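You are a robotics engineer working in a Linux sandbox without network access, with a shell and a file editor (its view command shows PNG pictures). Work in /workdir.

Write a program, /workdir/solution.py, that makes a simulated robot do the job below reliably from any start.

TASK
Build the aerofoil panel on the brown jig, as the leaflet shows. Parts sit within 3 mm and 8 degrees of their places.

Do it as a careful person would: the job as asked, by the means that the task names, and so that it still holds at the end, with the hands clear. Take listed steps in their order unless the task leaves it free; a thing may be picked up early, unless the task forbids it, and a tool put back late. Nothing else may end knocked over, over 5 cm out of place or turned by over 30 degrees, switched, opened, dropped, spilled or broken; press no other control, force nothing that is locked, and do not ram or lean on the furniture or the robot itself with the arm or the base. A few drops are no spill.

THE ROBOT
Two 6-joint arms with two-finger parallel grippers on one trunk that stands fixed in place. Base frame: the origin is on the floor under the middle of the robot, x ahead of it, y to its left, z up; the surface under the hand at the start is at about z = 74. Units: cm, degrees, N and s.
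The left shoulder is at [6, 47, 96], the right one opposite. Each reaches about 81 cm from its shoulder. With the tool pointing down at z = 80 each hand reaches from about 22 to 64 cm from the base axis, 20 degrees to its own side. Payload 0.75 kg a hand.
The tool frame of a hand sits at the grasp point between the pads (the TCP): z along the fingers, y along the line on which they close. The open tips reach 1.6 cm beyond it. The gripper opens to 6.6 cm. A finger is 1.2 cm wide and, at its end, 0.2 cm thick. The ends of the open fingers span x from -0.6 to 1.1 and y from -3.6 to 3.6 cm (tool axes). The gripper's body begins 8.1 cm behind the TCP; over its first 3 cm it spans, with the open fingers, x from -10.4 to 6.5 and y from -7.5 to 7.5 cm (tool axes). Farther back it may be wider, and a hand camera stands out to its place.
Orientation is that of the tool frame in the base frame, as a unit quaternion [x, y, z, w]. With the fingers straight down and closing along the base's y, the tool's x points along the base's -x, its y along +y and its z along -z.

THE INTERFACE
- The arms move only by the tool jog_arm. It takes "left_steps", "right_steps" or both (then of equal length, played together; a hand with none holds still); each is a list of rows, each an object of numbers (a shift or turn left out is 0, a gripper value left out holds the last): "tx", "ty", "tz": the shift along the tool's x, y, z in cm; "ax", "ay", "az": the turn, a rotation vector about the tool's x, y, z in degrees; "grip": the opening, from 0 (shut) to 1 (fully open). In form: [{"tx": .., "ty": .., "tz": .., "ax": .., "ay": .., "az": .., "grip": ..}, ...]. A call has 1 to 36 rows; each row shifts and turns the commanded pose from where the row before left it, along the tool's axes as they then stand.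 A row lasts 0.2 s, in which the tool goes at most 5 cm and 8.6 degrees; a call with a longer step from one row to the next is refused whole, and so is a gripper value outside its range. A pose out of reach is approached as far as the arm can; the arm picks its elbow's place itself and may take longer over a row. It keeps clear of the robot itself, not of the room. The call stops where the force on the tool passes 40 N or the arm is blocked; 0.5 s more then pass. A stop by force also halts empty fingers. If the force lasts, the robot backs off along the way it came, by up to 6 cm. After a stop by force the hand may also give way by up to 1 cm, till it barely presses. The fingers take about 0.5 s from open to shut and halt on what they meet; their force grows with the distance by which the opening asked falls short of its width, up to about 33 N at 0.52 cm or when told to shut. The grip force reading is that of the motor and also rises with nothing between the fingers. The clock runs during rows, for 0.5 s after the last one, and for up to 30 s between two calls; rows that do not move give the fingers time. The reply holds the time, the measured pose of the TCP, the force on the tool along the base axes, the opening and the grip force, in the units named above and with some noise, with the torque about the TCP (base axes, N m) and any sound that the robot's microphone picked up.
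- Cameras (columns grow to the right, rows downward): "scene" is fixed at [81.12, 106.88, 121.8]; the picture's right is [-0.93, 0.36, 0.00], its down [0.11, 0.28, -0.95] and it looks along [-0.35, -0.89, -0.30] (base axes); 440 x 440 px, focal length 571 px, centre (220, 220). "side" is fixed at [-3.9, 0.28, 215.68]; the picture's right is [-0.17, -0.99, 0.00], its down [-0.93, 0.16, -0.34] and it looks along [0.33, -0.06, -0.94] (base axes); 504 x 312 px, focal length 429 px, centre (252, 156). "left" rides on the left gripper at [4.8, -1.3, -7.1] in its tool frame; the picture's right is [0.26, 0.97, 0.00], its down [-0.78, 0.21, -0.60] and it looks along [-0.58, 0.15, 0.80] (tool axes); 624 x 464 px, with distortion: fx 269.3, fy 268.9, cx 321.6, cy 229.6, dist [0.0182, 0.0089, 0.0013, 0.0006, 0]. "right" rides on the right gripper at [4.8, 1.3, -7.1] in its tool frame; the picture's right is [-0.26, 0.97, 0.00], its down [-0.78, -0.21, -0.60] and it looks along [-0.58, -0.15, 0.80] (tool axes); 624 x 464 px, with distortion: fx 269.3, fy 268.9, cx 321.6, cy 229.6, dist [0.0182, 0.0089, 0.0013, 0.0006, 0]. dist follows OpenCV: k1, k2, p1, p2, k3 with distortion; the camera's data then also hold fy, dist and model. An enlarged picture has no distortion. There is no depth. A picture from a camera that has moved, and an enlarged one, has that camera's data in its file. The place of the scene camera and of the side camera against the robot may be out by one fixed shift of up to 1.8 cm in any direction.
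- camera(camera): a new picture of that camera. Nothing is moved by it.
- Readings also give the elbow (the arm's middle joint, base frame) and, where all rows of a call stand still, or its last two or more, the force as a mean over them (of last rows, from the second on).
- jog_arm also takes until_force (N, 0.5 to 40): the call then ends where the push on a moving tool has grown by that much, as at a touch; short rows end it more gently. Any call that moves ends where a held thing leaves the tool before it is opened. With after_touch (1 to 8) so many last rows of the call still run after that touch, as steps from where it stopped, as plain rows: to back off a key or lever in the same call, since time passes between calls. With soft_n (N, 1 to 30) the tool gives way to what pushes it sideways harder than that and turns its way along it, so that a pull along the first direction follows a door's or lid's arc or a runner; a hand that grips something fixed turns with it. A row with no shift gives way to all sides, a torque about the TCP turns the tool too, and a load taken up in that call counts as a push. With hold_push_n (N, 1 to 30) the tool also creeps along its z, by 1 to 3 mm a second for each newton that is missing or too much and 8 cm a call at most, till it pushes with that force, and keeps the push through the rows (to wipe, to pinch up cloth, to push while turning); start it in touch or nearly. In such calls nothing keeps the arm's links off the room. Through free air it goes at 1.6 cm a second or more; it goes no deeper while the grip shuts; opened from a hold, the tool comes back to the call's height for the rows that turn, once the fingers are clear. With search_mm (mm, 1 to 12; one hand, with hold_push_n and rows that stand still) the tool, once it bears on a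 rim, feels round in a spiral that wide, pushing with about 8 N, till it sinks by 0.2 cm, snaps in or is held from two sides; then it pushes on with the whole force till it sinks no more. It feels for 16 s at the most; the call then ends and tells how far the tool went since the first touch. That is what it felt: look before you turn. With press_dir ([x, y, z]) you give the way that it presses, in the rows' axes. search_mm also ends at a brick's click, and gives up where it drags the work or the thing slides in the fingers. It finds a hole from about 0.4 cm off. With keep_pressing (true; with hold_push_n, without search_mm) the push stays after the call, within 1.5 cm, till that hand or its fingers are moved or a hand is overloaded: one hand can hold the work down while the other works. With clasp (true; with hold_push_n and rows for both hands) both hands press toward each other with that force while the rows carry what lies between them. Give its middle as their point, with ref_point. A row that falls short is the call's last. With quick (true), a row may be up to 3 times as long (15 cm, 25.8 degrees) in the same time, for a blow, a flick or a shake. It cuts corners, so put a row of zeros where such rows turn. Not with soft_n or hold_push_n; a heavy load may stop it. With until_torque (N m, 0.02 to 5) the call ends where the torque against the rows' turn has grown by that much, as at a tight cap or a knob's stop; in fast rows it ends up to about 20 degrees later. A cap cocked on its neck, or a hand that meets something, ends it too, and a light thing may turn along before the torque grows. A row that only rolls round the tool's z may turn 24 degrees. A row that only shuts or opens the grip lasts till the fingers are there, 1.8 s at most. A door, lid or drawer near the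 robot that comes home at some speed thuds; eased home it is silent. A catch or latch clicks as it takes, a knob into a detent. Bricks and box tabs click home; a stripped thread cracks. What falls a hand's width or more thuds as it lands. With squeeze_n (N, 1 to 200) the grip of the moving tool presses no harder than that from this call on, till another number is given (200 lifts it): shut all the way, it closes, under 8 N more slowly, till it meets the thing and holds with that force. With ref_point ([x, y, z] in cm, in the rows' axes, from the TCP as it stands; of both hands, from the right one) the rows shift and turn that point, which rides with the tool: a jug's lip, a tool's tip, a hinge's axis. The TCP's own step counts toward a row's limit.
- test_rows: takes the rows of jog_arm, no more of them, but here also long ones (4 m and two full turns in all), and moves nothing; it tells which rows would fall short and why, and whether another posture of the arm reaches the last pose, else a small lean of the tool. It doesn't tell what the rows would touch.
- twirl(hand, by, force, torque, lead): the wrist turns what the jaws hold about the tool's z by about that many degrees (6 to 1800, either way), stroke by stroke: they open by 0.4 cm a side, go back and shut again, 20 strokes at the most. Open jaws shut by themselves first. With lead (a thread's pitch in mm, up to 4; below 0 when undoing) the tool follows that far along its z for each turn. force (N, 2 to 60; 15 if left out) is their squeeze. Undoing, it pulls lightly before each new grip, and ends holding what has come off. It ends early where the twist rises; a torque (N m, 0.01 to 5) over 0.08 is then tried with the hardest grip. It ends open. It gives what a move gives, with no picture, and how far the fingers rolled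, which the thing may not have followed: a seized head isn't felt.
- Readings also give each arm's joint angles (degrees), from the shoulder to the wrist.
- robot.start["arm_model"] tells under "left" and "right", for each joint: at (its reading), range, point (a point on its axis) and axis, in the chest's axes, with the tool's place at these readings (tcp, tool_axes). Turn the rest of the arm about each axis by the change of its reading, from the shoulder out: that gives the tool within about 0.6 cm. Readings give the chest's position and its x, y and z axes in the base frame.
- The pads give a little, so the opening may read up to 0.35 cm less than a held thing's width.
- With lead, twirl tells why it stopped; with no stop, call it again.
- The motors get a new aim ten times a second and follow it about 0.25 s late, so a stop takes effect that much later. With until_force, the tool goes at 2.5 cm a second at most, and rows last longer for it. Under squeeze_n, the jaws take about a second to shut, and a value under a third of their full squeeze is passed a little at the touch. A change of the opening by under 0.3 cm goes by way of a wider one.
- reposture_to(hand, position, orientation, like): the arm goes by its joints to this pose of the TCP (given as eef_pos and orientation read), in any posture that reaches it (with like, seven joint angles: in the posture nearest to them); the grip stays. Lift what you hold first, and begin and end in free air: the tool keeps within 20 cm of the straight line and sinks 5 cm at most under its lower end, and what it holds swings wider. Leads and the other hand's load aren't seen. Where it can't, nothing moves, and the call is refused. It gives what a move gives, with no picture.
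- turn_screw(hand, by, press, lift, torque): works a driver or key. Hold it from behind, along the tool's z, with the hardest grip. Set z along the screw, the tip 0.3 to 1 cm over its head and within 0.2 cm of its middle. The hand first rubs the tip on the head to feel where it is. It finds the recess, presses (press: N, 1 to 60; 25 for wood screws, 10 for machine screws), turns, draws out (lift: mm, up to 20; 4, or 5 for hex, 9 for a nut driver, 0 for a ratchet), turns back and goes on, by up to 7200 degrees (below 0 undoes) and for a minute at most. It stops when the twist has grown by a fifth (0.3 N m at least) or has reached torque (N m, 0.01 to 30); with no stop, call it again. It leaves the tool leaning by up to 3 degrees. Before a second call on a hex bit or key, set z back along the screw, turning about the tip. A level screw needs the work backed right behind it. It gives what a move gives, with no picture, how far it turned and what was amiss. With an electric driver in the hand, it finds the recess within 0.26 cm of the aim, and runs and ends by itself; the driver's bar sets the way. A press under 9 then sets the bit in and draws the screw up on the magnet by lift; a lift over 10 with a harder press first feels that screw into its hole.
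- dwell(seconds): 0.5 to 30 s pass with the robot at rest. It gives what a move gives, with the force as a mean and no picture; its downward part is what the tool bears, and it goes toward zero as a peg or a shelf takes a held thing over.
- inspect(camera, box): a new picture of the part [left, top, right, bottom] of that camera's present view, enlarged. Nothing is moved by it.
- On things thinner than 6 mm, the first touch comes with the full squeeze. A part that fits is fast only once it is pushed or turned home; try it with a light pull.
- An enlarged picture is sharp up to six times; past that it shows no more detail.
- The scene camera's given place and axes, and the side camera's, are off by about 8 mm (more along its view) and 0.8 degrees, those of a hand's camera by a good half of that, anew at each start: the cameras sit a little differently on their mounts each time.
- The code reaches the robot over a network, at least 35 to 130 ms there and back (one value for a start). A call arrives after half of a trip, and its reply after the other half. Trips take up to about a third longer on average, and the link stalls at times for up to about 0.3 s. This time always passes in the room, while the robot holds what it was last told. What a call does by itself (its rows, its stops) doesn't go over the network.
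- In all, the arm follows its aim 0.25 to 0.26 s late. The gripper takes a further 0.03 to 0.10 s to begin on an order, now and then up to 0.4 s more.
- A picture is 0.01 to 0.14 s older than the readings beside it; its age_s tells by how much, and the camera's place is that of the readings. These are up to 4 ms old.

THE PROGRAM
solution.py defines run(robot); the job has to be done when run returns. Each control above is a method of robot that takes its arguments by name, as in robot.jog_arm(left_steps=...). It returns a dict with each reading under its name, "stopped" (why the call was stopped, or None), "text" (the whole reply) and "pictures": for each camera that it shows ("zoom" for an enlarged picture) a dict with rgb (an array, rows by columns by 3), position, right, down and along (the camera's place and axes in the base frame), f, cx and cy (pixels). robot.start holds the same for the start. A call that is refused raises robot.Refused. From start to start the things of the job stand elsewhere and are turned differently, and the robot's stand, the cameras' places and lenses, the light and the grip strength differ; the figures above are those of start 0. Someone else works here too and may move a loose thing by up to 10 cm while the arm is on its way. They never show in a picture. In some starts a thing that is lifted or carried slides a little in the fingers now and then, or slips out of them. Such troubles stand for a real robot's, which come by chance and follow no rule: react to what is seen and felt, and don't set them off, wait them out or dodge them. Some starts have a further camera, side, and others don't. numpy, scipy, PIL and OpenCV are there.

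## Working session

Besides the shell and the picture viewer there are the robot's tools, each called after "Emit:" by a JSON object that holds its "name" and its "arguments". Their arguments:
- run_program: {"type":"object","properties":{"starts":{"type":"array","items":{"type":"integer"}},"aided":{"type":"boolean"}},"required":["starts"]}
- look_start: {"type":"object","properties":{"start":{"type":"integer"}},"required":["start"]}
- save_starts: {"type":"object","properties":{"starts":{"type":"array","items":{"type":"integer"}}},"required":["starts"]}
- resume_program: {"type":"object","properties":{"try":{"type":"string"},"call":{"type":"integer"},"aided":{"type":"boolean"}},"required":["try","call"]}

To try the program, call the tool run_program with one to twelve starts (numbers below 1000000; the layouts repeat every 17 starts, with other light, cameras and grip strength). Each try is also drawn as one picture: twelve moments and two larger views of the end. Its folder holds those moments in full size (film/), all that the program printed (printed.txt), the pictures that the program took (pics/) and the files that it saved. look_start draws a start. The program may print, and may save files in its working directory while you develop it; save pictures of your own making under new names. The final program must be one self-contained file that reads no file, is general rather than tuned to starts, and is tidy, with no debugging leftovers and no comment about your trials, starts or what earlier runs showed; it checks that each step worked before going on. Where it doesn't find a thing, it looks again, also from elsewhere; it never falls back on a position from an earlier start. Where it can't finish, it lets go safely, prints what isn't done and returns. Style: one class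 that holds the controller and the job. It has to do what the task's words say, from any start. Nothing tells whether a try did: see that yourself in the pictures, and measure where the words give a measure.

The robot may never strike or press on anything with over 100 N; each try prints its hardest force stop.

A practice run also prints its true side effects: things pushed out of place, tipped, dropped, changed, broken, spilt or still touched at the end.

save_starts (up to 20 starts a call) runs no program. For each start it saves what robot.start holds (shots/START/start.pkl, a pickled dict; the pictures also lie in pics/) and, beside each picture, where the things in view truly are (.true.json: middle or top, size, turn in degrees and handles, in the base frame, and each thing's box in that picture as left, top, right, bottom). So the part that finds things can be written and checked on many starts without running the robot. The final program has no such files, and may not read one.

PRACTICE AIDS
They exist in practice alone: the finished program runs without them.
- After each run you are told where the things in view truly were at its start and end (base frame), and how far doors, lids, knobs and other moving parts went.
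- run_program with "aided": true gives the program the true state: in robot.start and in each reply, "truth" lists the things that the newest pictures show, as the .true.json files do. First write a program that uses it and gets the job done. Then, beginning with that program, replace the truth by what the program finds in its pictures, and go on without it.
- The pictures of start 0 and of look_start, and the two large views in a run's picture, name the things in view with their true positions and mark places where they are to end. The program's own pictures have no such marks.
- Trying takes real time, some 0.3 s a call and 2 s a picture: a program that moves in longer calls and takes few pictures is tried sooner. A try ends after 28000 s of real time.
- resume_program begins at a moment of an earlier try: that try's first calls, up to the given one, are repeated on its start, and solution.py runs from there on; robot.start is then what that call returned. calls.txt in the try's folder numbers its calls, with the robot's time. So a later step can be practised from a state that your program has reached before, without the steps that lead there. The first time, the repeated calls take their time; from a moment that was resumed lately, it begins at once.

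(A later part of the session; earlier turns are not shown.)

```bash
cd /workdir && cat src/f_find.py
```

```text
    # ------------------------------------------------------------ finding the things

    def read_colours(self, view):
        """Gives a view its colours as against the table's, and marks the pixels where a loose part could show."""
        pixels = np.stack(np.meshgrid(np.arange(view.width), np.arange(view.height)), -1)
        x, y, _ = np.moveaxis(carry(inv(self.jig.place), view.ground(pixels, TABLE + 0.5)), -1, 0)
        to_camera, covered = inv(view.camera), np.zeros_like(view.free)
        view.board = view.silhouette(self.board, to_camera @ self.jig.place) > 0
        view.silhouette(self.fittings, to_camera @ self.jig.place, covered)
        for thing in self.things:
            fixed = thing.place is not None and (thing.kind is None or thing.seat is not None)
            if fixed and thing not in (self.jig, self.room, self.trunk, view.arm.body):
                view.silhouette(thing.shape, to_camera @ thing.place, covered)
        view.bench = (x > -25.5) & (x < 40) & (y > -55) & (y < 46) & (view.free > 0)
        view.open = view.bench & ~grown(covered, 3)
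        colour, table = np.log(view.tone - 15), view.open & ~view.board
        if table.sum() > 4000:
            colour -= np.median(colour[table], 0)
        elif view.board.any():
            colour -= np.median(colour[view.board], 0) - [0.22, 0.02, -0.35]
        bright = colour.mean(2)
        coarse = np.where(table, np.clip(bright * 200 + 128, 0, 255), 128).astype(np.uint8)[::6, ::6]
        around = cv2.resize(cv2.medianBlur(np.ascontiguousarray(coarse), 25), bright.shape[::-1])
        view.colours = colour[..., 0] - colour[..., 2], colour[..., 0] - colour[..., 1], bright - (around - 128.0) / 200

    def refine(self, view, thing, place, spread, reaches=(4, 2)):
        """Fits a thing in a picture near a place in the room."""
        fit = view.fit(thing.shape, inv(view.camera) @ place, spread, self.screens(view, thing), reaches)
        return fit._replace(place=view.camera @ fit.place)

    def climb(self, score, places, steps, rounds=8, frame=np.eye(4)):
        """The best pose that ever shorter random steps, in a frame of its own, reach from guesses, and its score."""
        for k in range(rounds):
            places = places[np.argsort(-score(places))[:20]]
            moves = self.random.normal(size=(30 * len(places), 6)) * steps * 0.7 ** k
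            moves *= self.random.random(moves.shape) < 0.6
            places = np.r_[places, np.repeat(places, 30, 0) @ frame @ exp6(moves) @ inv(frame)]
        scores = score(places)
        return places[scores.argmax()], scores.max()

    def track(self, views, thing, frame, leeways, guesses=()):
        """Finds a thing near its known place or else near other guesses; a long part also along its length.

        Tells how clearly it shows, from 0 if not at all up to 2."""
        quality, share, place = self.match(views, thing, thing.place, frame, leeways)
        for guess in guesses if quality < 0.8 else ():
            other = self.match(views, thing, guess, frame, leeways)
            if other[0] + other[1] > quality + share + 0.1:
                quality, share, place = other
        if thing.kind.long and share > 0.3:
            by, gain = self.lengthwise(views, thing, place)
            if gain > 0.5 and abs(by) > 1:
                other = self.match(views, thing, place @ shift(y=by), frame, leeways[:1])
                if other[0] + 0.1 * (gain - min(abs(by) / 5, 1)) > quality:
                    quality, share, place = other
        if share < 0.5:
            return 0.0
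        thing.place = place
        return quality + share

    def lengthwise(self, views, thing, place):
        """The shift along a long part that lays it where its edges show, and over how many more cm they then do."""
        stretched, votes = Shape().add(thing.shape, np.diag([1, 2, 1, 1])), np.zeros(177)
        for view in views:
            seen_at = inv(view.camera) @ place
            points, normals, _ = view.edges(stretched, seen_at, self.screens(view, thing), 2)
            if len(points):
                pixels, further = (view.pixel(carry(seen_at, points + [0, y, 0])) for y in (0, 0.4))
                offsets, strengths = view.steps_across(pixels, normals, 2)
                shown = np.clip(((abs(offsets) < 1.3) * strengths).max(1) / 0.03 - 1.5, -1, 1)
                bins = np.round(points[:, 1] / 0.4).astype(int) + 88
                say = np.minimum(np.linalg.norm(further - pixels, axis=1) / 3.2, 1) ** 3      # little if seen end on
                counts = np.maximum(np.bincount(bins, minlength=177), 1)
                votes += 0.4 * np.bincount(bins, say * shown, 177) / counts
        shifts = 0.4 * np.arange(-44, 45)
        gains = np.convolve(votes, np.ones(89), "valid") - 0.15 * abs(shifts)
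        return shifts[gains.argmax()], gains.max() - gains[44]

    def match(self, views, thing, expected, frame, leeways):
        """The quality, the share of edges found and the place of a thing that may be off an expected place, in a frame,
        by the first leeway, or, less likely, by a later one."""
        frame = inv(expected) @ frame
        sights = [(view, inv(view.camera), self.screens(view, thing)) for view in views]
        outlines = [view.edges(thing.shape, to_camera @ expected, screens, 5) for view, to_camera, screens in sights]
        if min(len(outline[0]) for outline in outlines) < 6:
            return 0.0, 0.0, expected

        def cost(places, sigmas):
            return 0.004 * ((log6(inv(expected @ frame) @ places @ frame) / sigmas) ** 2).sum(-1)

        def score(places, sigmas):
            return np.mean([view.scores(outline, inv(view.camera) @ places, 1.5)
                            for view, outline in zip(views, outlines)], 0) - cost(places, sigmas)

        def fitted(start, sigmas, handicap):
            place, spread, fits = expected, adjoint(frame) @ doubt(*sigmas) @ adjoint(frame).T, []
            for view, to_camera, screens in sights:
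                fits.append(view.fit(thing.shape, to_camera @ place, spread, screens, (4, 3, 2), to_camera @ start))
                place = start = view.camera @ fits[-1].place
                spread = fits[-1].spread
            quality = np.mean([fit.quality for fit in fits]) - cost(place, sigmas) - handicap
            return quality, np.mean([fit.share for fit in fits]), place

        results = [fitted(expected, leeways[0], 0)]
        for k, sigmas in enumerate(np.array(leeways)):
            guesses = expected @ frame @ exp6(self.random.normal(size=(1500 + 3000 * k, 6)) * sigmas * 1.3) @ inv(frame)
            scores = score(guesses, sigmas)
            for _ in range(1 + 3 * k):
                off_best = log6(inv(guesses[scores.argmax()] @ frame) @ guesses @ frame)
                close = np.linalg.norm(off_best / leeways[0] * (sigmas > leeways[0]), axis=1) < 1.5
                steps = np.array(leeways[0]) / 2
                start, _ = self.climb(lambda places: score(places, sigmas), guesses[close], steps, 2, frame)
                results.append(fitted(start, sigmas, 0.02 + 0.04 * k))
                scores[close] = -np.inf
        return max(results, key=lambda result: result[0])

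    @staticmethod
    def contrast(views, masks, inside, outside, known=None):
        """A score for poses: how much more of the masks lies under some points than under others, where known."""
        images = [np.dstack([cv2.GaussianBlur((mask & (seen > 0)).astype(np.float32), (0, 0), 1.0), seen > 0])
                  for mask, seen in zip(masks, known or [view.free for view in views])]

        def share(places, points):
            hits, seen = np.moveaxis(sum(view.sample(image, view.pixel(carry(inv(view.camera) @ places, points)))
                                         for view, image in zip(views, images)).sum(1), -1, 0)
            return hits / (seen + 0.1 * len(points))

        return lambda places: share(places, inside) - sum(share(places, points) for points in outside) / len(outside)

    def find_leaflet(self, views):
        """Finds the leaflet by the step from table to paper along its foot and its sides."""
        def rim(offsets):
            u, d = grid(np.linspace(0, 1, 12), offsets)
            up, across = np.r_[d, 1 + 8 * u, 1 + 8 * u], np.r_[40 * u - 20, d - 21, 21 - d]
            return np.c_[up / 2, across, 0.45 + up * 0.87]

        paper = [abs(view.colours[0]) + 0.3 * np.maximum(view.colours[2], 0) > 0.06 for view in views]
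        x, y, yaw = grid(np.arange(10, 26.0), np.arange(-10, 11, 2), np.arange(-12, 13, 3))
        score = self.contrast(views, paper, rim([0.25, 0.8, 1.6]), [rim([-0.25, -0.8, -1.6])])
        guesses = self.jig.place @ shift(x, y, -BOARD) @ spin("z", yaw)
        self.leaflet.place, _ = self.climb(score, guesses, [0.6, 1.2, 0, 0, 0, 2])

    def find_stand(self, views):
        """Finds the stand by its two dark bars. Spars may hide their ends; a place in line with the jig wins ties."""
        def points(*axes):
            x, y, z, end = grid(*axes, (-11, 11))
            return np.c_[x, y + end, z]

        def score(places):
            off = abs(carry(places, inside) - carry(square, inside)).max((1, 2))
            return darkness(places) - 0.12 * np.minimum(off, 1.5)

        along, square = np.linspace(-4.25, 4.25, 9), self.jig.place @ shift(-17.1, 0, 1.2 - BOARD)
        inside, outside = points(along, (-0.65, 0.65), (-1.1, 0)), [points(along, (-1.4, 1.4), [-0.6])]
        outside += [points([x], (-0.5, 0, 0.5), (-1.2, -0.6, 0)) for x in (-5.1, 5.1)]
        darkness = self.contrast(views, [view.colours[2] < -0.4 for view in views], inside, outside,
                                 [view.open & (view.colours[0] < 0.25) for view in views])
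        x, y, yaw = grid(np.arange(-8, 4.1, 0.5), np.arange(-10, 10.1, 0.5), np.arange(-9, 10, 3))
        place, merit = self.climb(score, square @ shift(x, y) @ spin("z", yaw), [0.3, 0.3, 0, 0, 0, 1.5], 5)
        self.stand.place = place if merit > 0.25 else None
        return merit > 0.25

    def find_rack(self, views):
        """Finds the rack by the edges of the ribs in it, and tells the dark end ribs from the others."""
        plywood, lanes = self.kinds["plywood rib"], shift(y=2.6 * (np.arange(8) - 3.5))
        full = Shape().add(self.rack.shape, np.eye(4))
        for lane in lanes:
            full.add(plywood.shape, lane)
        place = self.jig.place @ shift(-1.5, 33, 1.6 - BOARD)
        for size in (1.0, 0.3):
            outlines = [view.edges(full, inv(view.camera) @ place, view.fingers, 14) for view in views]
            x, y, yaw = size * np.array(grid(np.arange(-4, 4.1, 0.8), np.arange(-4, 4.1, 0.4), np.arange(-6, 7, 3)))
            place, _ = self.climb(lambda places: sum(view.scores(outline, inv(view.camera) @ places, 1.2 + size)
                                                     for view, outline in zip(views, outlines)),
                                  place @ shift(x, y) @ spin("z", yaw), size * np.array([0.4, 0.2, 0.1, 0, 0, 1.5]), 5)
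        shares = []
        for view in views:
            place, _, share, _, _ = self.refine(view, Thing(full), place, doubt(0.2, 0.2, 0.1, 0.2, 0.2, 0.5))
            shares.append(share)
        if max(shares) < 0.45:
            return False
        self.rack.place, view = place, views[-1]
        side = 0.25 * np.sign((inv(place) @ view.camera)[1, 3])
        face = [(x, side, z) for x, z in ((-5, 2.1), (-4.4, 2.1), (-2, 2.1), (-1, 2.05), (0.5, 1.9))]
        warmth = np.median(view.sample(view.colours[0], view.project(carry(place @ lanes, face))), 1)
        for lane, rank in zip(lanes, warmth.argsort().argsort()):
            kind = self.kinds["end rib"] if rank < 2 else plywood
            self.things.append(Thing(kind.shape, place @ lane, kind))
        return True

    def find_bars(self, views, kind, count):
        """Notes up to so many more long parts of a kind that show in some pictures."""
        masks = [closed(kind.colour(*view.colours), 3) & view.open & ~grown(view.board, 13) for view in views]
        along = np.linspace(-17.2, 17.2, 40)
        axis = np.c_[0 * along, along, 0 * along]
        ends = [np.array([(0, end * y, 0) for y in (17.9, 18.3, 18.8, 19.5, 20.5, 22, 23.5)]) for end in (-1, 1)]

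        def unlikely(places):
            heights = carry(places, axis[[0, -1]])[..., 2] - TABLE
            return (np.maximum(0.3 - heights, 0) + 0.05 * np.maximum(heights - 1.8, 0)).sum(1)

        for _ in range(count):
            for view, mask in zip(views, masks):
                for known in self.things:
                    if known.kind and known.kind.long:
                        mask &= ~grown(view.silhouette(known.shape, inv(view.camera) @ known.place), 7)
            spots = np.concatenate([view.ground(np.argwhere(mask)[:, ::-1], TABLE + 1)
                                    for view, mask in zip(views, masks)])
            if len(spots) < 300:
                break
            a, b = spots[self.random.integers(len(spots), size=(2, 10000))]
            guesses = (pose(a) @ spin("z", np.degrees(np.arctan2(*(b - a).T[1::-1])) % 180 - 90)
                       @ shift(0, self.random.uniform(-12, 12, len(a)), self.random.uniform(-0.6, 0.6, len(a))))
            score = self.contrast(views, masks, axis, [axis[::2] + [0.9, 0, 0], axis[::2] - [0.9, 0, 0], *ends])
            for _ in range(2):
                place, merit = self.climb(lambda places: score(places) - unlikely(places),
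                                          guesses, [0.3, 2, 0.4, 1.5, 0, 1])
                guesses = place @ shift(*grid([-0.3, 0, 0.3], np.arange(-15, 15, 0.2), [-0.6, 0, 0.6]))
            if merit < 0.45:
                break
            roll = 12.1 if kind.name == "spruce spar" else 0.1
            thing, spread = Thing(kind.shape, place, kind), doubt(0.2, 0.4, 0.4, 1.2, roll, 0.5)
            for view in views:
                thing.place, spread, share, _, _ = self.refine(view, thing, thing.place, spread + doubt(0.06, 0.1))
                thing.merit = max(thing.merit, merit + share)
            self.note(thing)

    def stray(self, view, kind):
        """For each pixel whether it speaks for an unknown part of a kind (1), against one (-1), or hardly at all."""
        covered, misleading = np.zeros((2, view.height, view.width), np.uint8)
        for thing in self.things:
            if thing.kind or thing in (self.leaflet, self.other(view.arm).body):
                distinct = thing.kind and thing.kind.slender and not kind.slender
                view.silhouette(thing.shape, inv(view.camera) @ thing.place, covered if distinct else misleading)
        warm, _, bright = view.colours
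        bare = grown(view.board, 5) & (abs(warm - 0.55) < 0.25) & (bright < 0.12)
        mask = kind.colour(*view.colours) & view.bench & ~grown(misleading, 5) & ~(bare & kind.long)
        known = view.bench & ~grown(covered | misleading, 5)
        return np.where(closed(~closed(~mask, 3), 3), 1, np.where(known, -1, -0.1)).astype(np.float32)

    def stray_spot(self, view, kind):
        """Where the largest patch lies that may be a part of a kind, if it is large enough."""
        mask = ~closed(self.stray(view, kind) < 1, 5)
        labels = cv2.connectedComponents(grown(mask, 15).astype(np.uint8))[1] * mask
        if mask.any():
            pixels = np.argwhere(labels == np.bincount(labels[mask]).argmax())[:, ::-1]
            spot = view.ground(pixels.mean(0), TABLE + 2)
            distance = np.linalg.norm(spot - view.camera[:3, 3])
            if len(pixels) * (distance / view.f) ** 2 > 0.1 * kind.sizes[1] * kind.sizes[2] and distance < 40:
                return spot
        return None

    def find_fallen(self, views, kind):
        """Notes a part that lies anyhow, on or against other things, from pictures of several sides."""
        signs = [self.stray(view, kind) for view in views]
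        points, normals = kind.shape.surface(200, self.random)
        middle, half = points.mean(0), np.ptp(kind.shape.cloud, axis=0) / 2
        spots = [view.ground(self.random.choice(np.argwhere(sign > 0)[:, ::-1], 8000),
                             TABLE + self.random.uniform(0, 8, (8000, 1)))
                 for view, sign in zip(views, signs) if sign.max() > 0]
        if len(spots) < 2:
            return
        spots = np.concatenate(spots)
        support = sum(view.sample(sign, view.project(spots)) for view, sign in zip(views, signs))
        a, b = spots[np.argsort(-support)[self.random.integers(2000, size=(2, 12000))]]
        heading, slope = np.degrees([np.arctan2(*(b - a).T[1::-1]), np.arcsin(unit(b - a)[:, 2])])
        along = pose(a) @ spin("z", heading) @ spin("y", -slope)
        guesses = (along @ spin("x", self.random.uniform(0, 360, len(a))) @ spin("z", 90 * kind.long)
                   @ pose(-middle - 0.8 * (self.random.choice(points, len(a)) - middle)))

        def score(places, blur):
            total = 0
            for view, sign in zip(views, signs):
                seen_at = inv(view.camera) @ places
                seen = carry(seen_at, points)
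                facing = abs((normals @ np.swapaxes(seen_at[:, :3, :3], 1, 2) * unit(seen)).sum(2))
                areas = facing * ((a.mean(0) - view.camera[:3, 3]) ** 2).sum() / (seen ** 2).sum(2)
                votes = view.sample(cv2.GaussianBlur(sign, (0, 0), blur), view.pixel(seen))
                total += 2 * (areas * votes).mean(1) / len(views)
            return total + np.minimum(carry(places, points)[..., 2].min(1) - TABLE + 0.2, 0) / 2

        steps = np.r_[0.12 * np.maximum(half, 3), 35 / np.maximum(np.maximum(half[[1, 0, 0]], half[[2, 2, 1]]), 1.5)]
        place, _ = self.climb(lambda places: score(places, 3), guesses, steps, 5, pose(middle))
        flip, roll = grid((0, 180), range(0, 360, 45))
        turns = spin("y" if kind.long else "x", roll) @ spin("z", flip)
        found = []
        for turn in turns if kind.slender else pose(R=Rotation.create_group("O").as_matrix()):
            turned = place @ pose(middle) @ turn @ pose(-middle)
            start, merit = self.climb(lambda places: score(places, 1), turned[None], steps, 6, pose(middle))
            found.append((merit, Thing(kind.shape, start, kind)))
        found = sorted(found, key=lambda each: -each[0])[:5]
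        for merit, thing in found:
            clarity = self.track(views, thing, thing.place @ pose(middle), [steps / 3])
            thing.merit, thing.askew = clarity + 0.5 * merit, True
        self.note(max((thing for _, thing in found), key=lambda thing: thing.merit))

    @staticmethod
    def lying(place, slack=1.0):
        """The covariance, in its own frame, of a part that lies on a level surface."""
        A = adjoint(inv(pose(R=place[:3, :3])))
        return A @ doubt(0.4 * slack, 0.4 * slack, 0.2, 0.6, 0.6, 6 * slack) @ A.T

    def blobs(self, view, kind):
        """The patches of a kind's colour that are about its size: where each lies, and its mask."""
        mask = (kind.colour(*view.colours) & view.open).astype(np.uint8)
        mask = cv2.morphologyEx(mask, cv2.MORPH_OPEN, np.ones((3, 3), np.uint8))
        if kind.white is not None:
            near = cv2.distanceTransform(1 - mask, cv2.DIST_L2, 3) < 1.7 * view.f / (view.camera[2, 3] - TABLE)
            mask[near & view.open & ((view.colours[2] > 0.22) | (view.colours[0] < -0.35))] = 1
        mask = cv2.morphologyEx(mask, cv2.MORPH_CLOSE, np.ones((7, 7), np.uint8))
        for outline in cv2.findContours(mask, cv2.RETR_EXTERNAL, cv2.CHAIN_APPROX_NONE)[0]:
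            outline = cv2.convexHull(outline)
            pixel = outline[:, 0].astype(float).mean(0)
            middle = view.ground(pixel, TABLE + 1.3)
            eye = view.camera[:3, 3]
            rays = unit(view.ground(outline[:, 0], TABLE) - eye) * np.linalg.norm(middle - eye)
            area = np.linalg.norm(np.cross(rays - rays.mean(0), np.roll(rays, 1, 0) - rays.mean(0)).sum(0)) / 2
            if 0.18 < area / (kind.sizes[1] * kind.sizes[2]) < 1.9:
                yield middle, cv2.fillConvexPoly(np.zeros_like(mask), outline, 1)

    def explain(self, view, thing, mask):
        """The merit and the resting pose of a part that best fills a patch; one like its last has a head start."""
        left, top, width, height = cv2.boundingRect(mask)
        margin = max(width, height) // 2 + 4
        window = np.s_[max(top - margin, 0):top + height + margin, max(left - margin, 0):left + width + margin]
        corner, patch = (window[1].start, window[0].start), mask[window] > 0
        rows, columns = np.nonzero(patch)
        centre, to_camera = np.array([columns.mean(), rows.mean()]) + corner, inv(view.camera)

        def familiar(place):
            return 0 if thing.place is None else 0.1 * (apart(place, thing.place @ thing.kind.turns)[1].min() < 25)

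        def drawn(place, floor):
            known = patch | view.open[window] & ~(view.board[window] & (floor == TABLE))
            own = view.silhouette(thing.shape, to_camera @ place, np.zeros(patch.shape, np.uint8), corner)
            return (own > 0) & known

        def overlap(place, floor):
            own = drawn(place, floor)
            return (own & patch).sum() / (patch.sum() + 0.5 * (own & ~patch).sum()) + whiteness(place) + familiar(place)

        def whiteness(place):
            if thing.kind.white is None:
                return 0
            bright = view.sample(view.colours[2], view.project(carry(place, thing.kind.white)))
            return 0.4 * np.clip(4 * bright + 0.4, 0, 1).mean() - 0.1

        def lies_there(place, floor):
            sunk = inv(self.jig.place) @ shift(z=-0.8 * (floor > TABLE)) @ place
            gaps = self.board.gap(carry(sunk, thing.shape.cloud), 1)
            return gaps.min() > -0.5 if floor == TABLE else (gaps < 0).sum() > 0.1 * len(gaps)

        guesses = []
        for floor in (TABLE, TABLE + BOARD):
            edge = (abs(carry(inv(self.jig.place), view.ground(centre, floor + 1))[:2]) - (9.5, 19)).max()
            for k, rest in enumerate(thing.kind.rests if (edge > -2 if floor == TABLE else edge < 0.5) else []):
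                half = carry(rest, thing.shape.solids[0][0])[:, 2].mean()
                middle = view.ground(centre, floor + half)
                for yaw in range(0, 360, 15):
                    place = shift(*middle[:2], floor) @ spin("z", yaw) @ rest
                    rows, columns = np.nonzero(drawn(place, floor))
                    if len(rows):
                        drawn_middle = view.ground(np.array([columns.mean(), rows.mean()]) + corner, floor + half)
                        place = pose(middle - drawn_middle) @ place
                        if edge > 4 or lies_there(place, floor):
                            guesses.append((overlap(place, floor) + 0.05 * (k == 0), k, floor, place))
        results = []
        for _, k, floor, place in sorted(guesses, key=lambda guess: -guess[0]):
            if len(results) < 6 and all(apart(place, other @ thing.kind.turns)[1].min() > 25 for _, other in results):
                place, _, share, _, found = self.refine(view, thing, place, self.lying(place), (6, 3, 2))
                merit = overlap(place, floor) + share + 0.02 * found / np.sqrt(patch.sum()) + 0.08 * (k == 0)
                results.append((merit, place))
        return max(results, key=lambda result: result[0], default=(0, None))

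    def note(self, thing):
        """Enters a loose part that was seen well enough, unless it cuts the frame or a better sighting is there."""
        skip = [other for other in self.things if thing.kind.slender or not (other.seat and other.kind.slender)]
        if thing.merit <= 1.5 or self.clearance(thing.shape, thing.place[None], skip, 0.1)[0] < -0.5:
            return
        rivals = [other for other in self.things if other.kind and self.overlap(thing, other)]
        if all(other.seat is None and not self.holder(other) and other.merit < thing.merit for other in rivals):
            self.things = [other for other in self.things if other not in rivals] + [thing]

    @staticmethod
    def overlap(one, other):
        core = one.shape.cloud * 0.6 + one.shape.cloud.mean(0) * 0.4
        return other.shape.gap(carry(inv(other.place) @ one.place, core), 0.3).mean() < 0.2

    def scan(self, view, among=None):
        """Notes the small parts that a picture shows, and the spots that only look like one."""
        for kind in among or [self.kinds[name] for name in ("foam block", "tray", "servo", "pitot block")]:
            for middle, mask in self.blobs(view, kind):
                thing = Thing(kind.shape, None, kind)
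                if np.linalg.norm(middle - view.camera[:3, 3]) < 46:
                    thing.merit, thing.place = self.explain(view, thing, mask)
                if thing.merit > 1.6:
                    self.note(thing)
                else:
                    self.hints.append((kind, middle))

    def forget(self, thing):
        self.things = [other for other in self.things if other is not thing]
        self.hints.append((thing.kind, thing.place[:3, 3]))

    def find_again(self, view, thing):
        """Measures a loose part from close by, by its colour or else by its edges; if it is gone, it is forgotten."""
        before, kind = thing.place, thing.kind
        self.read_colours(view)
        by_edges = kind.slender or thing.askew
        for middle, mask in () if by_edges else self.blobs(view, kind):
            if np.linalg.norm(middle - before[:3, 3]) < 3.5:
                merit, place = self.explain(view, thing, mask)
                if merit > 1.5:
                    thing.merit, thing.place = merit, min(place @ kind.turns, key=lambda each: apart(each, before)[1])
                    return
        leeway = [0.25, 0.25, 0.25, 1.5, 6 if kind.name == "spruce spar" else 1, 1]
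        if self.track([view], thing, before, [leeway]) <= (0 if by_edges else 1.7):
            self.forget(thing)
            if not kind.slender:
                self.scan(view, [kind])
            raise Failed(f"the {kind.name} is not where it was")
```

```bash
cd /workdir && python - <<'E'
from PIL import Image
import glob
fs=sorted(glob.glob('runs/047_start339/pics/*.png'))
fs=[f for f in fs if int(f.split('/')[-1][:3]) in (0,6,27,30,32,34,44,46,48,51,53,55) and ('scene' not in f and 'side' not in f)]
print(fs)
W=4;m=Image.new('RGB',(W*468,((len(fs)+W-1)//W)*348))
for i,f in enumerate(fs): m.paste(Image.open(f).resize((468,348)),(i%W*468,i//W*348))
m.save('tmp/m.png')
E
```

```text
['runs/047_start339/pics/000_left.png', 'runs/047_start339/pics/000_right.png', 'runs/047_start339/pics/006_right.png', 'runs/047_start339/pics/027_left.png', 'runs/047_start339/pics/030_left.png', 'runs/047_start339/pics/032_left.png', 'runs/047_start339/pics/034_left.png', 'runs/047_start339/pics/044_left.png', 'runs/047_start339/pics/046_left.png', 'runs/047_start339/pics/048_left.png', 'runs/047_start339/pics/051_left.png', 'runs/047_start339/pics/053_left.png', 'runs/047_start339/pics/055_left.png']
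```

View /workdir/tmp/m.png

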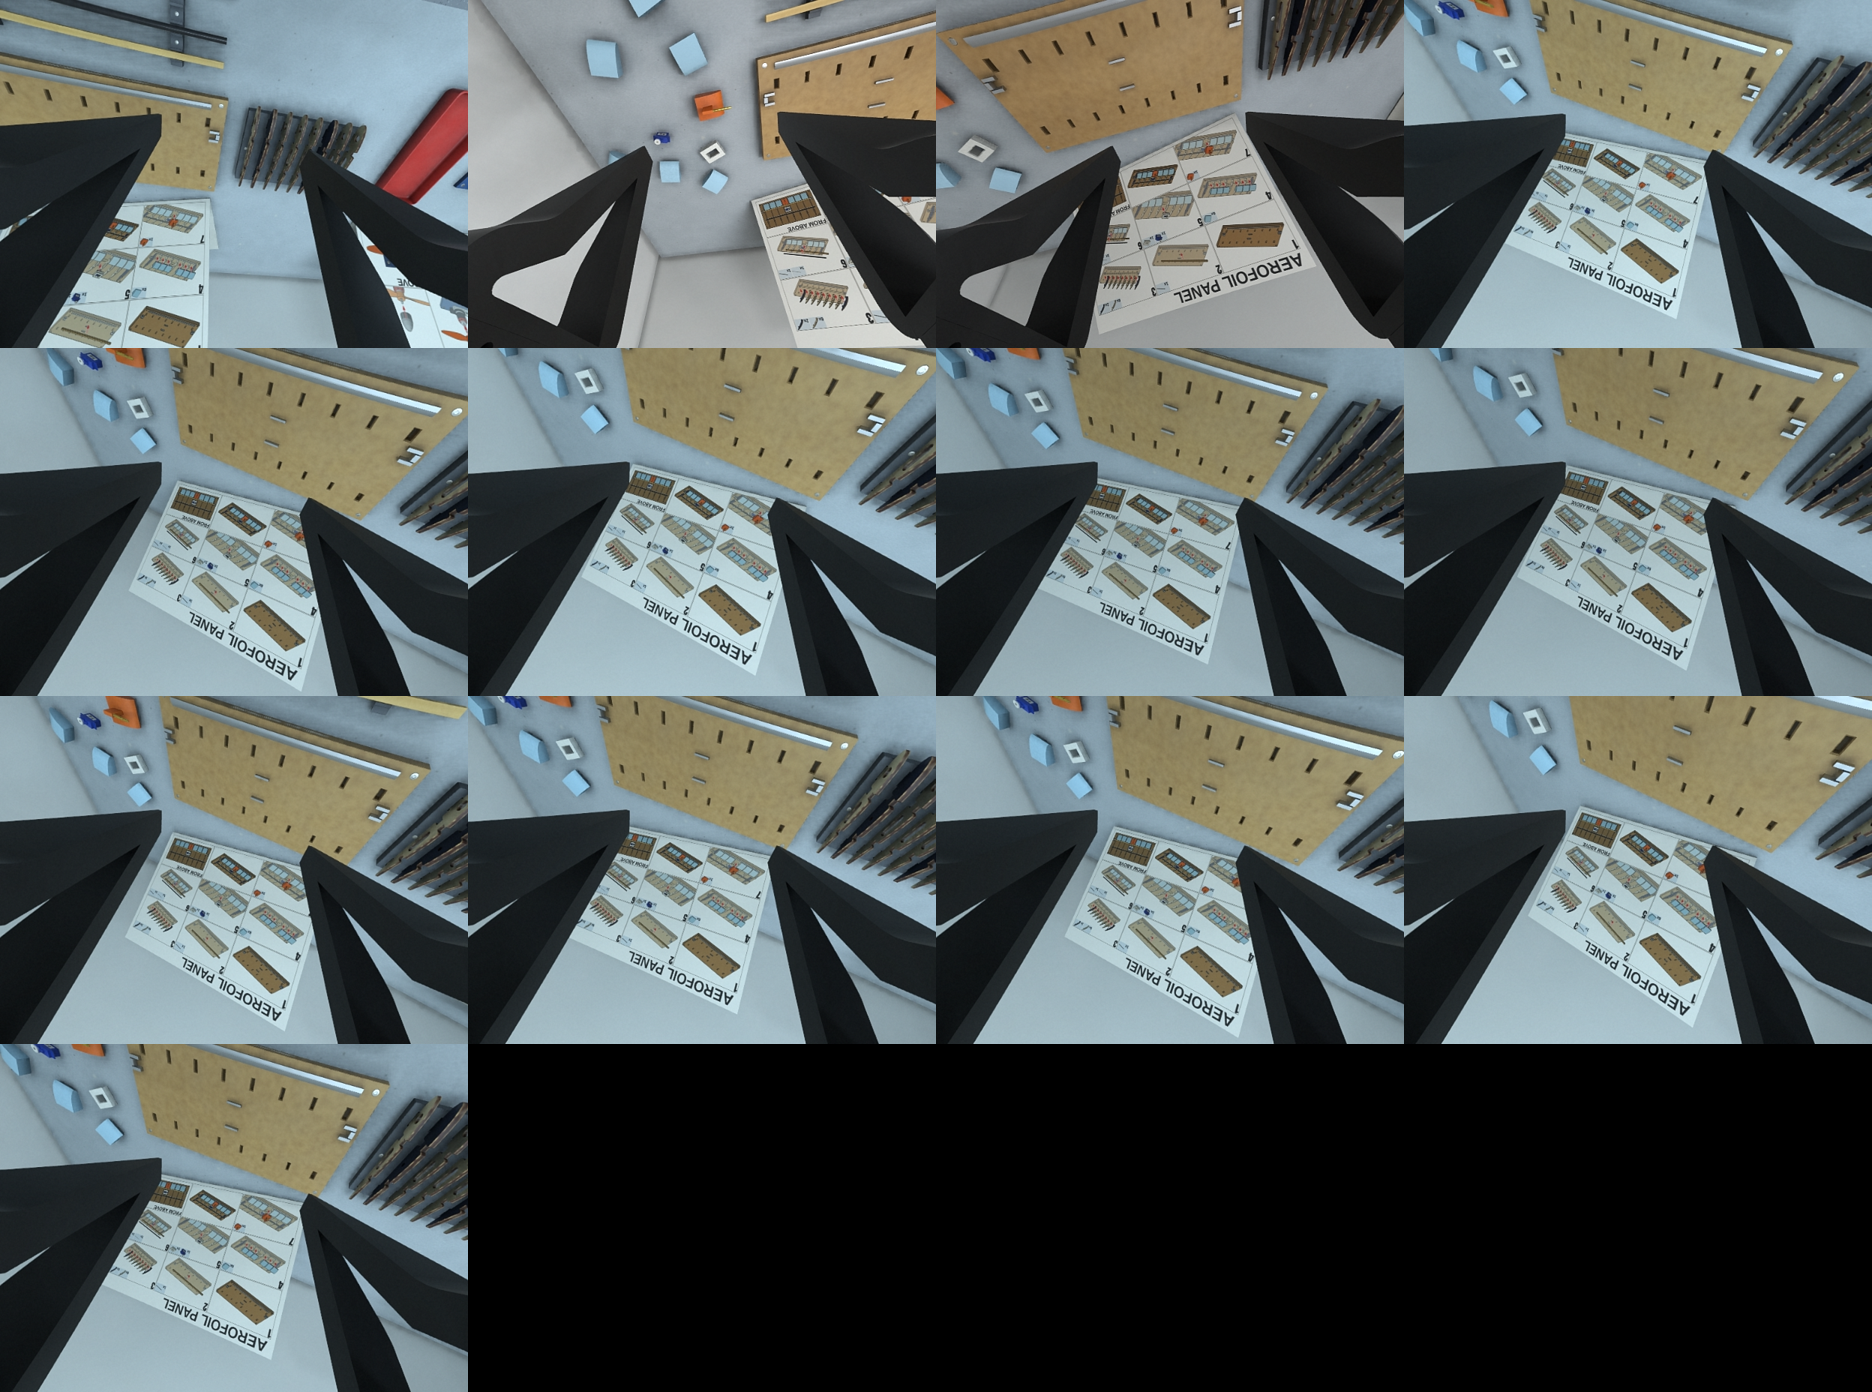

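```bash
cd /workdir && cat src/b_view.py; cat dev/lib.py | head -80; cat dev/off.py | head -60; grep -l find_jig dev/*.py
```

```text
# ---------------------------------------------------------------- pictures

Fit = namedtuple("Fit", "place spread share quality count")


def grown(mask, size):
    return cv2.dilate(mask.astype(np.uint8), np.ones((size, size), np.uint8)) > 0


def closed(mask, size):
    """A mask with its gaps filled; ~closed(~mask) is one without its specks."""
    return ~grown(~grown(mask, size), size)


class View:
    """One picture without distortion. Its camera's place in the room and what screens the view are set by its taker."""

    maps = {}

    def __init__(self, picture):
        self.f, self.centre = float(picture["f"]), np.array([picture["cx"], picture["cy"]]) - 0.5
        axes = np.c_[picture["right"], picture["down"], picture["along"]]
        self.camera = pose(picture["position"], Rotation.from_matrix(axes).as_matrix())
        self.rgb = picture["rgb"].astype(np.float32)
        self.height, self.width = self.rgb.shape[:2]
        self.valid = np.ones((self.height, self.width), np.uint8)
        if "dist" in picture:
            key = (self.f, picture["fy"], *self.centre, *picture["dist"])
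            if key not in View.maps:
                K = np.array([[self.f, 0, self.centre[0]], [0, picture["fy"], self.centre[1]], [0, 0, 1]])
                ideal = K.copy()
                ideal[1, 1] = self.f
                View.maps[key] = cv2.initUndistortRectifyMap(
                    K, np.array(picture["dist"], float), None, ideal, (self.width, self.height), cv2.CV_32FC1)
            self.rgb = cv2.remap(self.rgb, *View.maps[key], cv2.INTER_CUBIC, borderMode=cv2.BORDER_REPLICATE).clip(0)
            self.valid = cv2.remap(self.valid, *View.maps[key], cv2.INTER_NEAREST)
        self.valid = cv2.erode(self.valid, np.ones((7, 7), np.uint8), borderValue=0)
        self.tone = cv2.GaussianBlur(self.rgb, (0, 0), 0.6) + 25.0

    def pixel(self, points):
        """Pixels of points that are given in the camera's frame."""
        return self.f * points[..., :2] / np.maximum(points[..., 2:], 1e-3) + self.centre

    def project(self, points):
        return self.pixel(carry(inv(self.camera), points))

    def ground(self, pixels, z):
        """Where the rays of pixels meet a level plane."""
        flat = (np.asarray(pixels, float) - self.centre) / self.f
        rays = np.concatenate([flat, np.ones(flat.shape[:-1] + (1,))], -1) @ self.camera[:3, :3].T
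        return self.camera[:3, 3] + rays * (z - self.camera[2, 3]) / np.minimum(rays[..., 2:], -1e-3)

    def inside(self, pixels):
        u, v = np.moveaxis(np.round(np.clip(pixels, -1, 9999)).astype(int), -1, 0)
        ok = (u >= 0) & (v >= 0) & (u < self.width) & (v < self.height)
        ok[ok] = self.valid[v[ok], u[ok]] > 0
        return ok

    @staticmethod
    def sample(image, pixels):
        if not pixels.size:
            return np.zeros(pixels.shape[:-1] + image.shape[2:], image.dtype)
        pixels = np.clip(pixels, -9, 9999).astype(np.float32)
        flat = pixels.reshape(len(pixels), -1, 2)
        values = cv2.remap(image, flat[..., 0], flat[..., 1], cv2.INTER_LINEAR, borderMode=cv2.BORDER_REPLICATE)
        return values.reshape(pixels.shape[:-1] + image.shape[2:])

    def silhouette(self, shape, place, mask=None, corner=(0, 0)):
        """Paints the solids of a shape, whose place is in the camera's frame, into a mask with this corner."""
        mask = np.zeros_like(self.valid) if mask is None else mask
        for cloud, _ in shape.solids:
            seen = carry(place, cloud)
            pixels = np.clip(self.pixel(seen[seen[:, 2] > 1]) - corner, -4000, 4000)
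            if len(pixels) > 2:
                cv2.fillConvexPoly(mask, cv2.convexHull(np.round(pixels * 4).astype(np.int32)), 1, shift=2)
        return mask

    def edges(self, shape, place, screens, spacing=3.0):
        """Points on the edges of a shape that the camera sees, their normals in the picture, and their edges' numbers.

        The shape's place and the other triangles that may hide it are given in the camera's frame."""
        depth = max(6.0, np.linalg.norm(carry(place, shape.edges[:, 0]), axis=1).mean())
        points, index = shape.points(spacing * depth / self.f)
        edges = shape.edges[index]
        toward = unit(inv(place)[:3, 3] - points)
        facing = np.stack([(edges[:, 2] * toward).sum(1), (edges[:, 3] * toward).sum(1)], 1)
        keep = (facing.max(1) > 0.03) & (shape.sharp[index] | (facing.min(1) <= 0.03))
        seen = carry(place, points)
        keep &= (seen[:, 2] > 2) & self.inside(self.pixel(seen))
        keep[keep] = ~hidden(seen[keep], np.concatenate([screens, carry(place, shape.triangles)]))
        tangent = self.pixel(carry(place, points + 0.01 * unit(edges[:, 1] - edges[:, 0]))) - self.pixel(seen)
        keep &= np.linalg.norm(tangent, axis=1) * seen[:, 2] / self.f > 0.002
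        return points[keep], unit(tangent[keep])[:, ::-1] * [1, -1], index[keep]

    @staticmethod
    def rarity(normals):
        """Weights for edge points, so that the few that run across count as much as the many that run along."""
        bins = (np.arctan2(*normals.T) % np.pi / np.pi * 12).astype(int) % 12
        counts = np.bincount(bins, minlength=12)
        weights = 1 / (8 + counts + np.roll(counts, 1) + np.roll(counts, -1))[bins]
        return weights / weights.sum()

    def steps_across(self, pixels, normals, reach):
        """For each point the three clearest colour steps along its normal: offsets and strengths."""
        offsets = np.arange(-reach - 1.5, reach + 1.6, 0.5)
        along = normals[:, ::-1] * [1, -1]
        line = pixels[:, None] + offsets[:, None] * normals[:, None]
        tone = sum(self.sample(self.tone, line + k * along[:, None]) for k in (-1.2, 0, 1.2)) / 3
        slope = tone[:, 2:] - tone[:, :-2]
        size = np.linalg.norm(slope, axis=2)
        slope = slope / cv2.blur(tone, (9, 1))[:, 1:-1]
        strength = np.linalg.norm(slope + 1.5 * (slope - slope.mean(2, keepdims=True)), axis=2)
        before, here, after = size[:, :-2], size[:, 1:-1], size[:, 2:]
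        peaks = np.where((here >= before) & (here > after), strength[:, 1:-1], 0)
        exact = offsets[2:-2] + 0.25 * (before - after) / np.minimum(before - 2 * here + after, -1e-9)
        best = np.argsort(-peaks, axis=1)[:, :3]
        return np.take_along_axis(exact, best, 1), np.take_along_axis(peaks, best, 1)

    def fit(self, shape, expected, spread, screens, reaches=(4, 2), start=None):
        """Lays a shape's edges on those of the picture. Its place is in the camera's frame, its spread in its own.

        The shape may also show a little stouter or slimmer than it is, and points of one edge count for less each.
        Gives the place, its covariance, and the share (plain and by rarity) and number of the points found."""
        prior = np.pad(np.linalg.inv(spread), (0, 1))
        prior[6, 6] = 0.025 ** -2
        place = expected if start is None else start
        for reach in reaches:
            points, normals, index = self.edges(shape, place, screens)
            if len(points) < 8:
                return Fit(expected, spread, 0.0, 0.0, 0)
            seen = carry(place, points)
            offsets, strengths = self.steps_across(self.pixel(seen), normals, reach)
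            clarity = np.clip((strengths - 0.035) / 0.1, 0, 1) / (1 + np.bincount(index)[index, None] / 10)
            slope = np.c_[normals, -(normals * seen[:, :2]).sum(1) / seen[:, 2]] * (self.f / seen[:, 2:])
            slope = slope @ place[:3, :3]
            J = np.c_[slope, np.radians(np.cross(points, slope)), (slope * unit(shape.edges[index, 2:].sum(1))).sum(1)]
            x, gone, rows = np.zeros(7), np.r_[log6(inv(expected) @ place), 0], np.arange(len(points))
            for k in range(9):
                misses = offsets - (J @ x)[:, None]
                weights = clarity * np.exp(-(misses / max(0.7, 1.2 * reach * 0.75 ** k)) ** 2)
                best = weights.argmax(1)
                miss, weight = misses[rows, best], weights[rows, best] / 0.5
                H = prior + J.T @ (J * weight[:, None])
                x += np.linalg.solve(H, J.T @ (weight * miss) - prior @ (gone + x))
            place = place @ exp6(x[:6])
        found = ((abs(misses) < 0.9) & (strengths > 0.05)).any(1)
        quality = (np.exp(-(misses / 0.9) ** 2) * np.clip(strengths / 0.1, 0, 1) ** 2).max(1) @ self.rarity(normals)
        return Fit(place, np.linalg.inv(H)[:6, :6], found.mean(), quality, int(found.sum()))

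    def scores(self, outline, places, width):
        """How clear a step there is, about width pixels wide, under edge points at each of many places."""
        points, normals, _ = outline
        smooth = np.log(cv2.GaussianBlur(self.tone, (0, 0), 0.6 * width))
        smooth += 1.5 * (smooth - smooth.mean(2, keepdims=True))
        result = []
        for batch in np.array_split(places, len(places) // 2000 + 1):
            pixels = self.pixel(carry(batch, points))
            step = self.sample(smooth, pixels + width * normals) - self.sample(smooth, pixels - width * normals)
            result.append((np.tanh(np.linalg.norm(step, axis=2) / 0.5) * self.inside(pixels)) @ self.rarity(normals))
        return np.concatenate(result)
import pickle,time,sys
exec(''.join(open(f'/workdir/src/{n}.py').read() for n in('a_geom','b_view','c_arm','d_shapes','d_kinds','e_core','f_find','g_plan','h_move','i_job','y_debug')))
def load_shots(run):
    out={}
    for k,s in pickle.load(open(f'/workdir/runs/{run}/log.pkl','rb'))[1].items():
        v=View(s['pic']);v.camera,v.fingers,v.zoom,v.info=s['camera'],s['fingers'],s['zoom'],s;out[k]=v;v.free=v.valid.copy()
        for t in v.pixel(v.fingers): cv2.fillConvexPoly(v.free,np.clip(t,-3000,3000).astype(np.int32),0)
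    return out
def ortho(v,T,u,w,ppc=90,name=None,items=()):
    "plane x-z of the frame T (in room)"
    U,W=np.meshgrid(np.arange(*u,1/ppc),np.arange(w[1],w[0],-1/ppc))
    P=carry(T,np.stack([U,0*U,W],-1))
    im=np.clip(v.sample(v.rgb,v.project(P)),0,255)
    im=(255*(im/255)**.7).astype(np.uint8).copy()
    for a in range(int(np.ceil(u[0])),int(u[1])+1):
        x=int(round((a-u[0])*ppc));im[::4,min(x,im.shape[1]-1)]=(255,0,0);cv2.putText(im,str(a),(x+2,12),0,.45,(255,0,0))
    for a in range(int(np.ceil(w[0])),int(w[1])+1):
        y=int(round((w[1]-a)*ppc));im[min(y,im.shape[0]-1),::4]=(255,0,0);cv2.putText(im,str(a),(2,y-2),0,.45,(255,0,0))
    for poly in items:
        for a,b in zip(poly,np.roll(poly,-1,0)):
            for t in np.linspace(0,1,int(np.linalg.norm(np.subtract(a,b))*ppc/4)+2):
                p=np.array(a)*(1-t)+np.array(b)*t
                x,y=int(round((p[0]-u[0])*ppc)),int(round((w[1]-p[1])*ppc))
                if 0<=x<im.shape[1] and 0<=y<im.shape[0]: im[y,x]=(0,255,0)
    if name: Image.fromarray(im).save(name)
    return im
def tile(ims,cols,name,scale=1):
    h=max(i.shape[0] for i in ims);w=max(i.shape[1] for i in ims)
    M=np.zeros((h*((len(ims)+cols-1)//cols),w*cols,3),np.uint8)
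    for k,i in enumerate(ims): M[k//cols*h:k//cols*h+i.shape[0],k%cols*w:k%cols*w+i.shape[1]]=i
    Image.fromarray(cv2.resize(M,None,fx=scale,fy=scale,interpolation=cv2.INTER_AREA)).save(name)
def bundle(make,par,free,views,places,reaches=(6,4,3,2,2),sig=(.15,.25),extra=None,part=(1,1,.01,.01,.01,5),world=None):
    """places: of the shape in each camera (start); world: the shape's place in the room (common prior)"""
    par=dict(par);places=list(places);nv=len(views)
    for reach in reaches:
        S=make(par);others=[make({**par,f:par[f]+1e-4}) for f in free];obs=[]
        for v,T in zip(views,places):
            scr=v.fingers if extra is None else np.concatenate([v.fingers,carry(inv(v.camera),extra)])
            P,N=v.edges(S,T,scr,2)
            a,b=S.edges[:,0],S.edges[:,1];d=b-a
            t=np.clip(((P[:,None]-a)*d).sum(2)/np.maximum((d*d).sum(1),1e-9),0,1);i=np.linalg.norm(a+t[...,None]*d-P[:,None],axis=2).argmin(1);t=t[np.arange(len(P)),i][:,None]
            D=np.array([(o.edges[i,0]*(1-t)+o.edges[i,1]*t-P)/1e-4 for o in others]).reshape(len(free),len(P),3)
            C=carry(T,P);z=v.zoom**.7;o,s=v.steps_across(v.pixel(C),N,reach*z)
            g=np.c_[N,-(N*C[:,:2]).sum(1)/C[:,2]]*(v.f/C[:,2:])@T[:3,:3]
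            obs.append((o/z,np.clip((s-.03)/.08,0,1),np.c_[g,np.radians(np.cross(P,g)),np.einsum('knd,nd->nk',D,g)]/z))
        x=np.zeros(6*nv+6+len(free))
        for it in range(12):
            w0=max(.5,reach*1.0*.75**it);H=np.eye(len(x))*1.;b=np.zeros(len(x));st=[]
            ii=np.arange(6*nv,6*nv+6);H[ii,ii]+=1/np.array(part)**2
            for k,(o,s,A) in enumerate(obs):
                ii=np.r_[6*k:6*k+6,6*nv+6:len(x)]
                r=o-(A@x[ii])[:,None];w=s*np.exp(-(r/w0)**2);j=w.argmax(1);a=np.arange(len(j));r=r[a,j];w=w[a,j]
                H[np.ix_(ii,ii)]+=A.T@(A*w[:,None])*2;b[ii]+=A.T@(w*r)*2;st.append((len(r),(w>.2).mean(),np.sqrt((w*r*r).sum()/max(w.sum(),1e-9))))
                e=log6(inv(places[k])@inv(views[k].camera)@world);W=np.linalg.inv(doubt(*sig));ii=np.r_[6*k:6*k+6,6*nv:6*nv+6];A=np.c_[np.eye(6),-np.eye(6)]
                H[np.ix_(ii,ii)]+=A.T@W@A;b[ii]+=A.T@W@(e-A@x[ii])
            x+=np.linalg.solve(H,b)
        places=[T@exp6(x[6*k:6*k+6]) for k,T in enumerate(places)];world=world@exp6(x[6*nv:6*nv+6])
        for i,f in enumerate(free): par[f]+=x[6*nv+6+i]
    sd=np.sqrt(np.diag(np.linalg.inv(H)))[6*nv+6:]
    print(' '.join(f'{k}={par[k]:.3f}'+(f'({s:.2f})' if s>.012 else '') for k,s in zip(free,sd)))
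    print(' '.join(f'[{n} {a:.2f} {r:.2f}]' for n,a,r in st), log6(world))
    print(np.array([log6(inv(world)@v.camera@T) for v,T in zip(views,places)]))
    return par,places,world
def search(v,S,world,r=.8,dyaw=20):
    best=None
    for yaw in np.arange(-dyaw,dyaw+1,5):
        T=inv(v.camera)@world@spin('z',yaw);a=np.arange(-r,r+.01,.08);Ts=T@shift(*grid(a,a))
        s=v.scores(*v.edges(S,T,v.fingers,6),Ts,2*v.zoom**.7)
        if best is None or s.max()>best[0]: best=s.max(),Ts[s.argmax()]
    return best[1]

import json,glob
class Stub: pass
def builder(st,J=None):
    r=Stub();r.start=pickle.load(open(f'/workdir/shots/{st%17}/start.pkl','rb'));B=PanelBuilder(r)
    if J is not None: B.jig.place=J;B.furnish()
    return B
def truth(st):
    T={}
    for f in glob.glob(f'/workdir/shots/{st%17}/pics/*.true.json'):
import numpy as np, pickle, cv2
from scipy.spatial.transform import Rotation as Rot
from scipy.optimize import least_squares
from PIL import Image
np.set_printoptions(precision=3,suppress=True,linewidth=200)
def T_of(R,p):
    T=np.eye(4);T[:3,:3]=R;T[:3,3]=p;return T
def inv(T): return T_of(T[:3,:3].T,-T[:3,:3].T@T[:3,3])
def exp6(x): return T_of(Rot.from_rotvec(x[3:]).as_matrix(),x[:3])
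def log6(T): return np.r_[T[:3,3],Rot.from_matrix(T[:3,:3]).as_rotvec()]
def app(T,P): return np.asarray(P)@T[:3,:3].T+T[:3,3]
def camT(p): return T_of(Rot.from_matrix(np.c_[p['right'],p['down'],p['along']]).as_matrix(),p['position'])
def proj(p,Pc):
    x=Pc[...,0]/Pc[...,2];y=Pc[...,1]/Pc[...,2]
    if 'dist' in p:
        k1,k2,p1,p2,k3=p['dist'];r=x*x+y*y;s=1+r*(k1+r*(k2+r*k3))
        x,y=x*s+2*p1*x*y+p2*(r+2*x*x),y*s+p1*(r+2*y*y)+2*p2*x*y
    return np.stack([p['f']*x+p['cx'],p.get('fy',p['f'])*y+p['cy']],-1)
def rays(p,uv):
    uv=np.asarray(uv,float).reshape(-1,1,2)
    K=np.array([[p['f'],0,p['cx']],[0,p.get('fy',p['f']),p['cy']],[0,0,1]])
    xy=cv2.undistortPoints(uv,K,np.array(p.get('dist',np.zeros(5)),float))[:,0]
    return np.c_[xy,np.ones(len(xy))]
def onz(p,T,uv,z):
    d=rays(p,uv)@T[:3,:3].T
    return T[:3,3]+d*((z-T[2,3])/d[:,2])[:,None]
def pics(run): return [e for e in pickle.load(open(f'/workdir/runs/{run}/log.pkl','rb')) if e['kind']=='pic']
dev/b1.py
dev/eq.py
dev/m3.py
```

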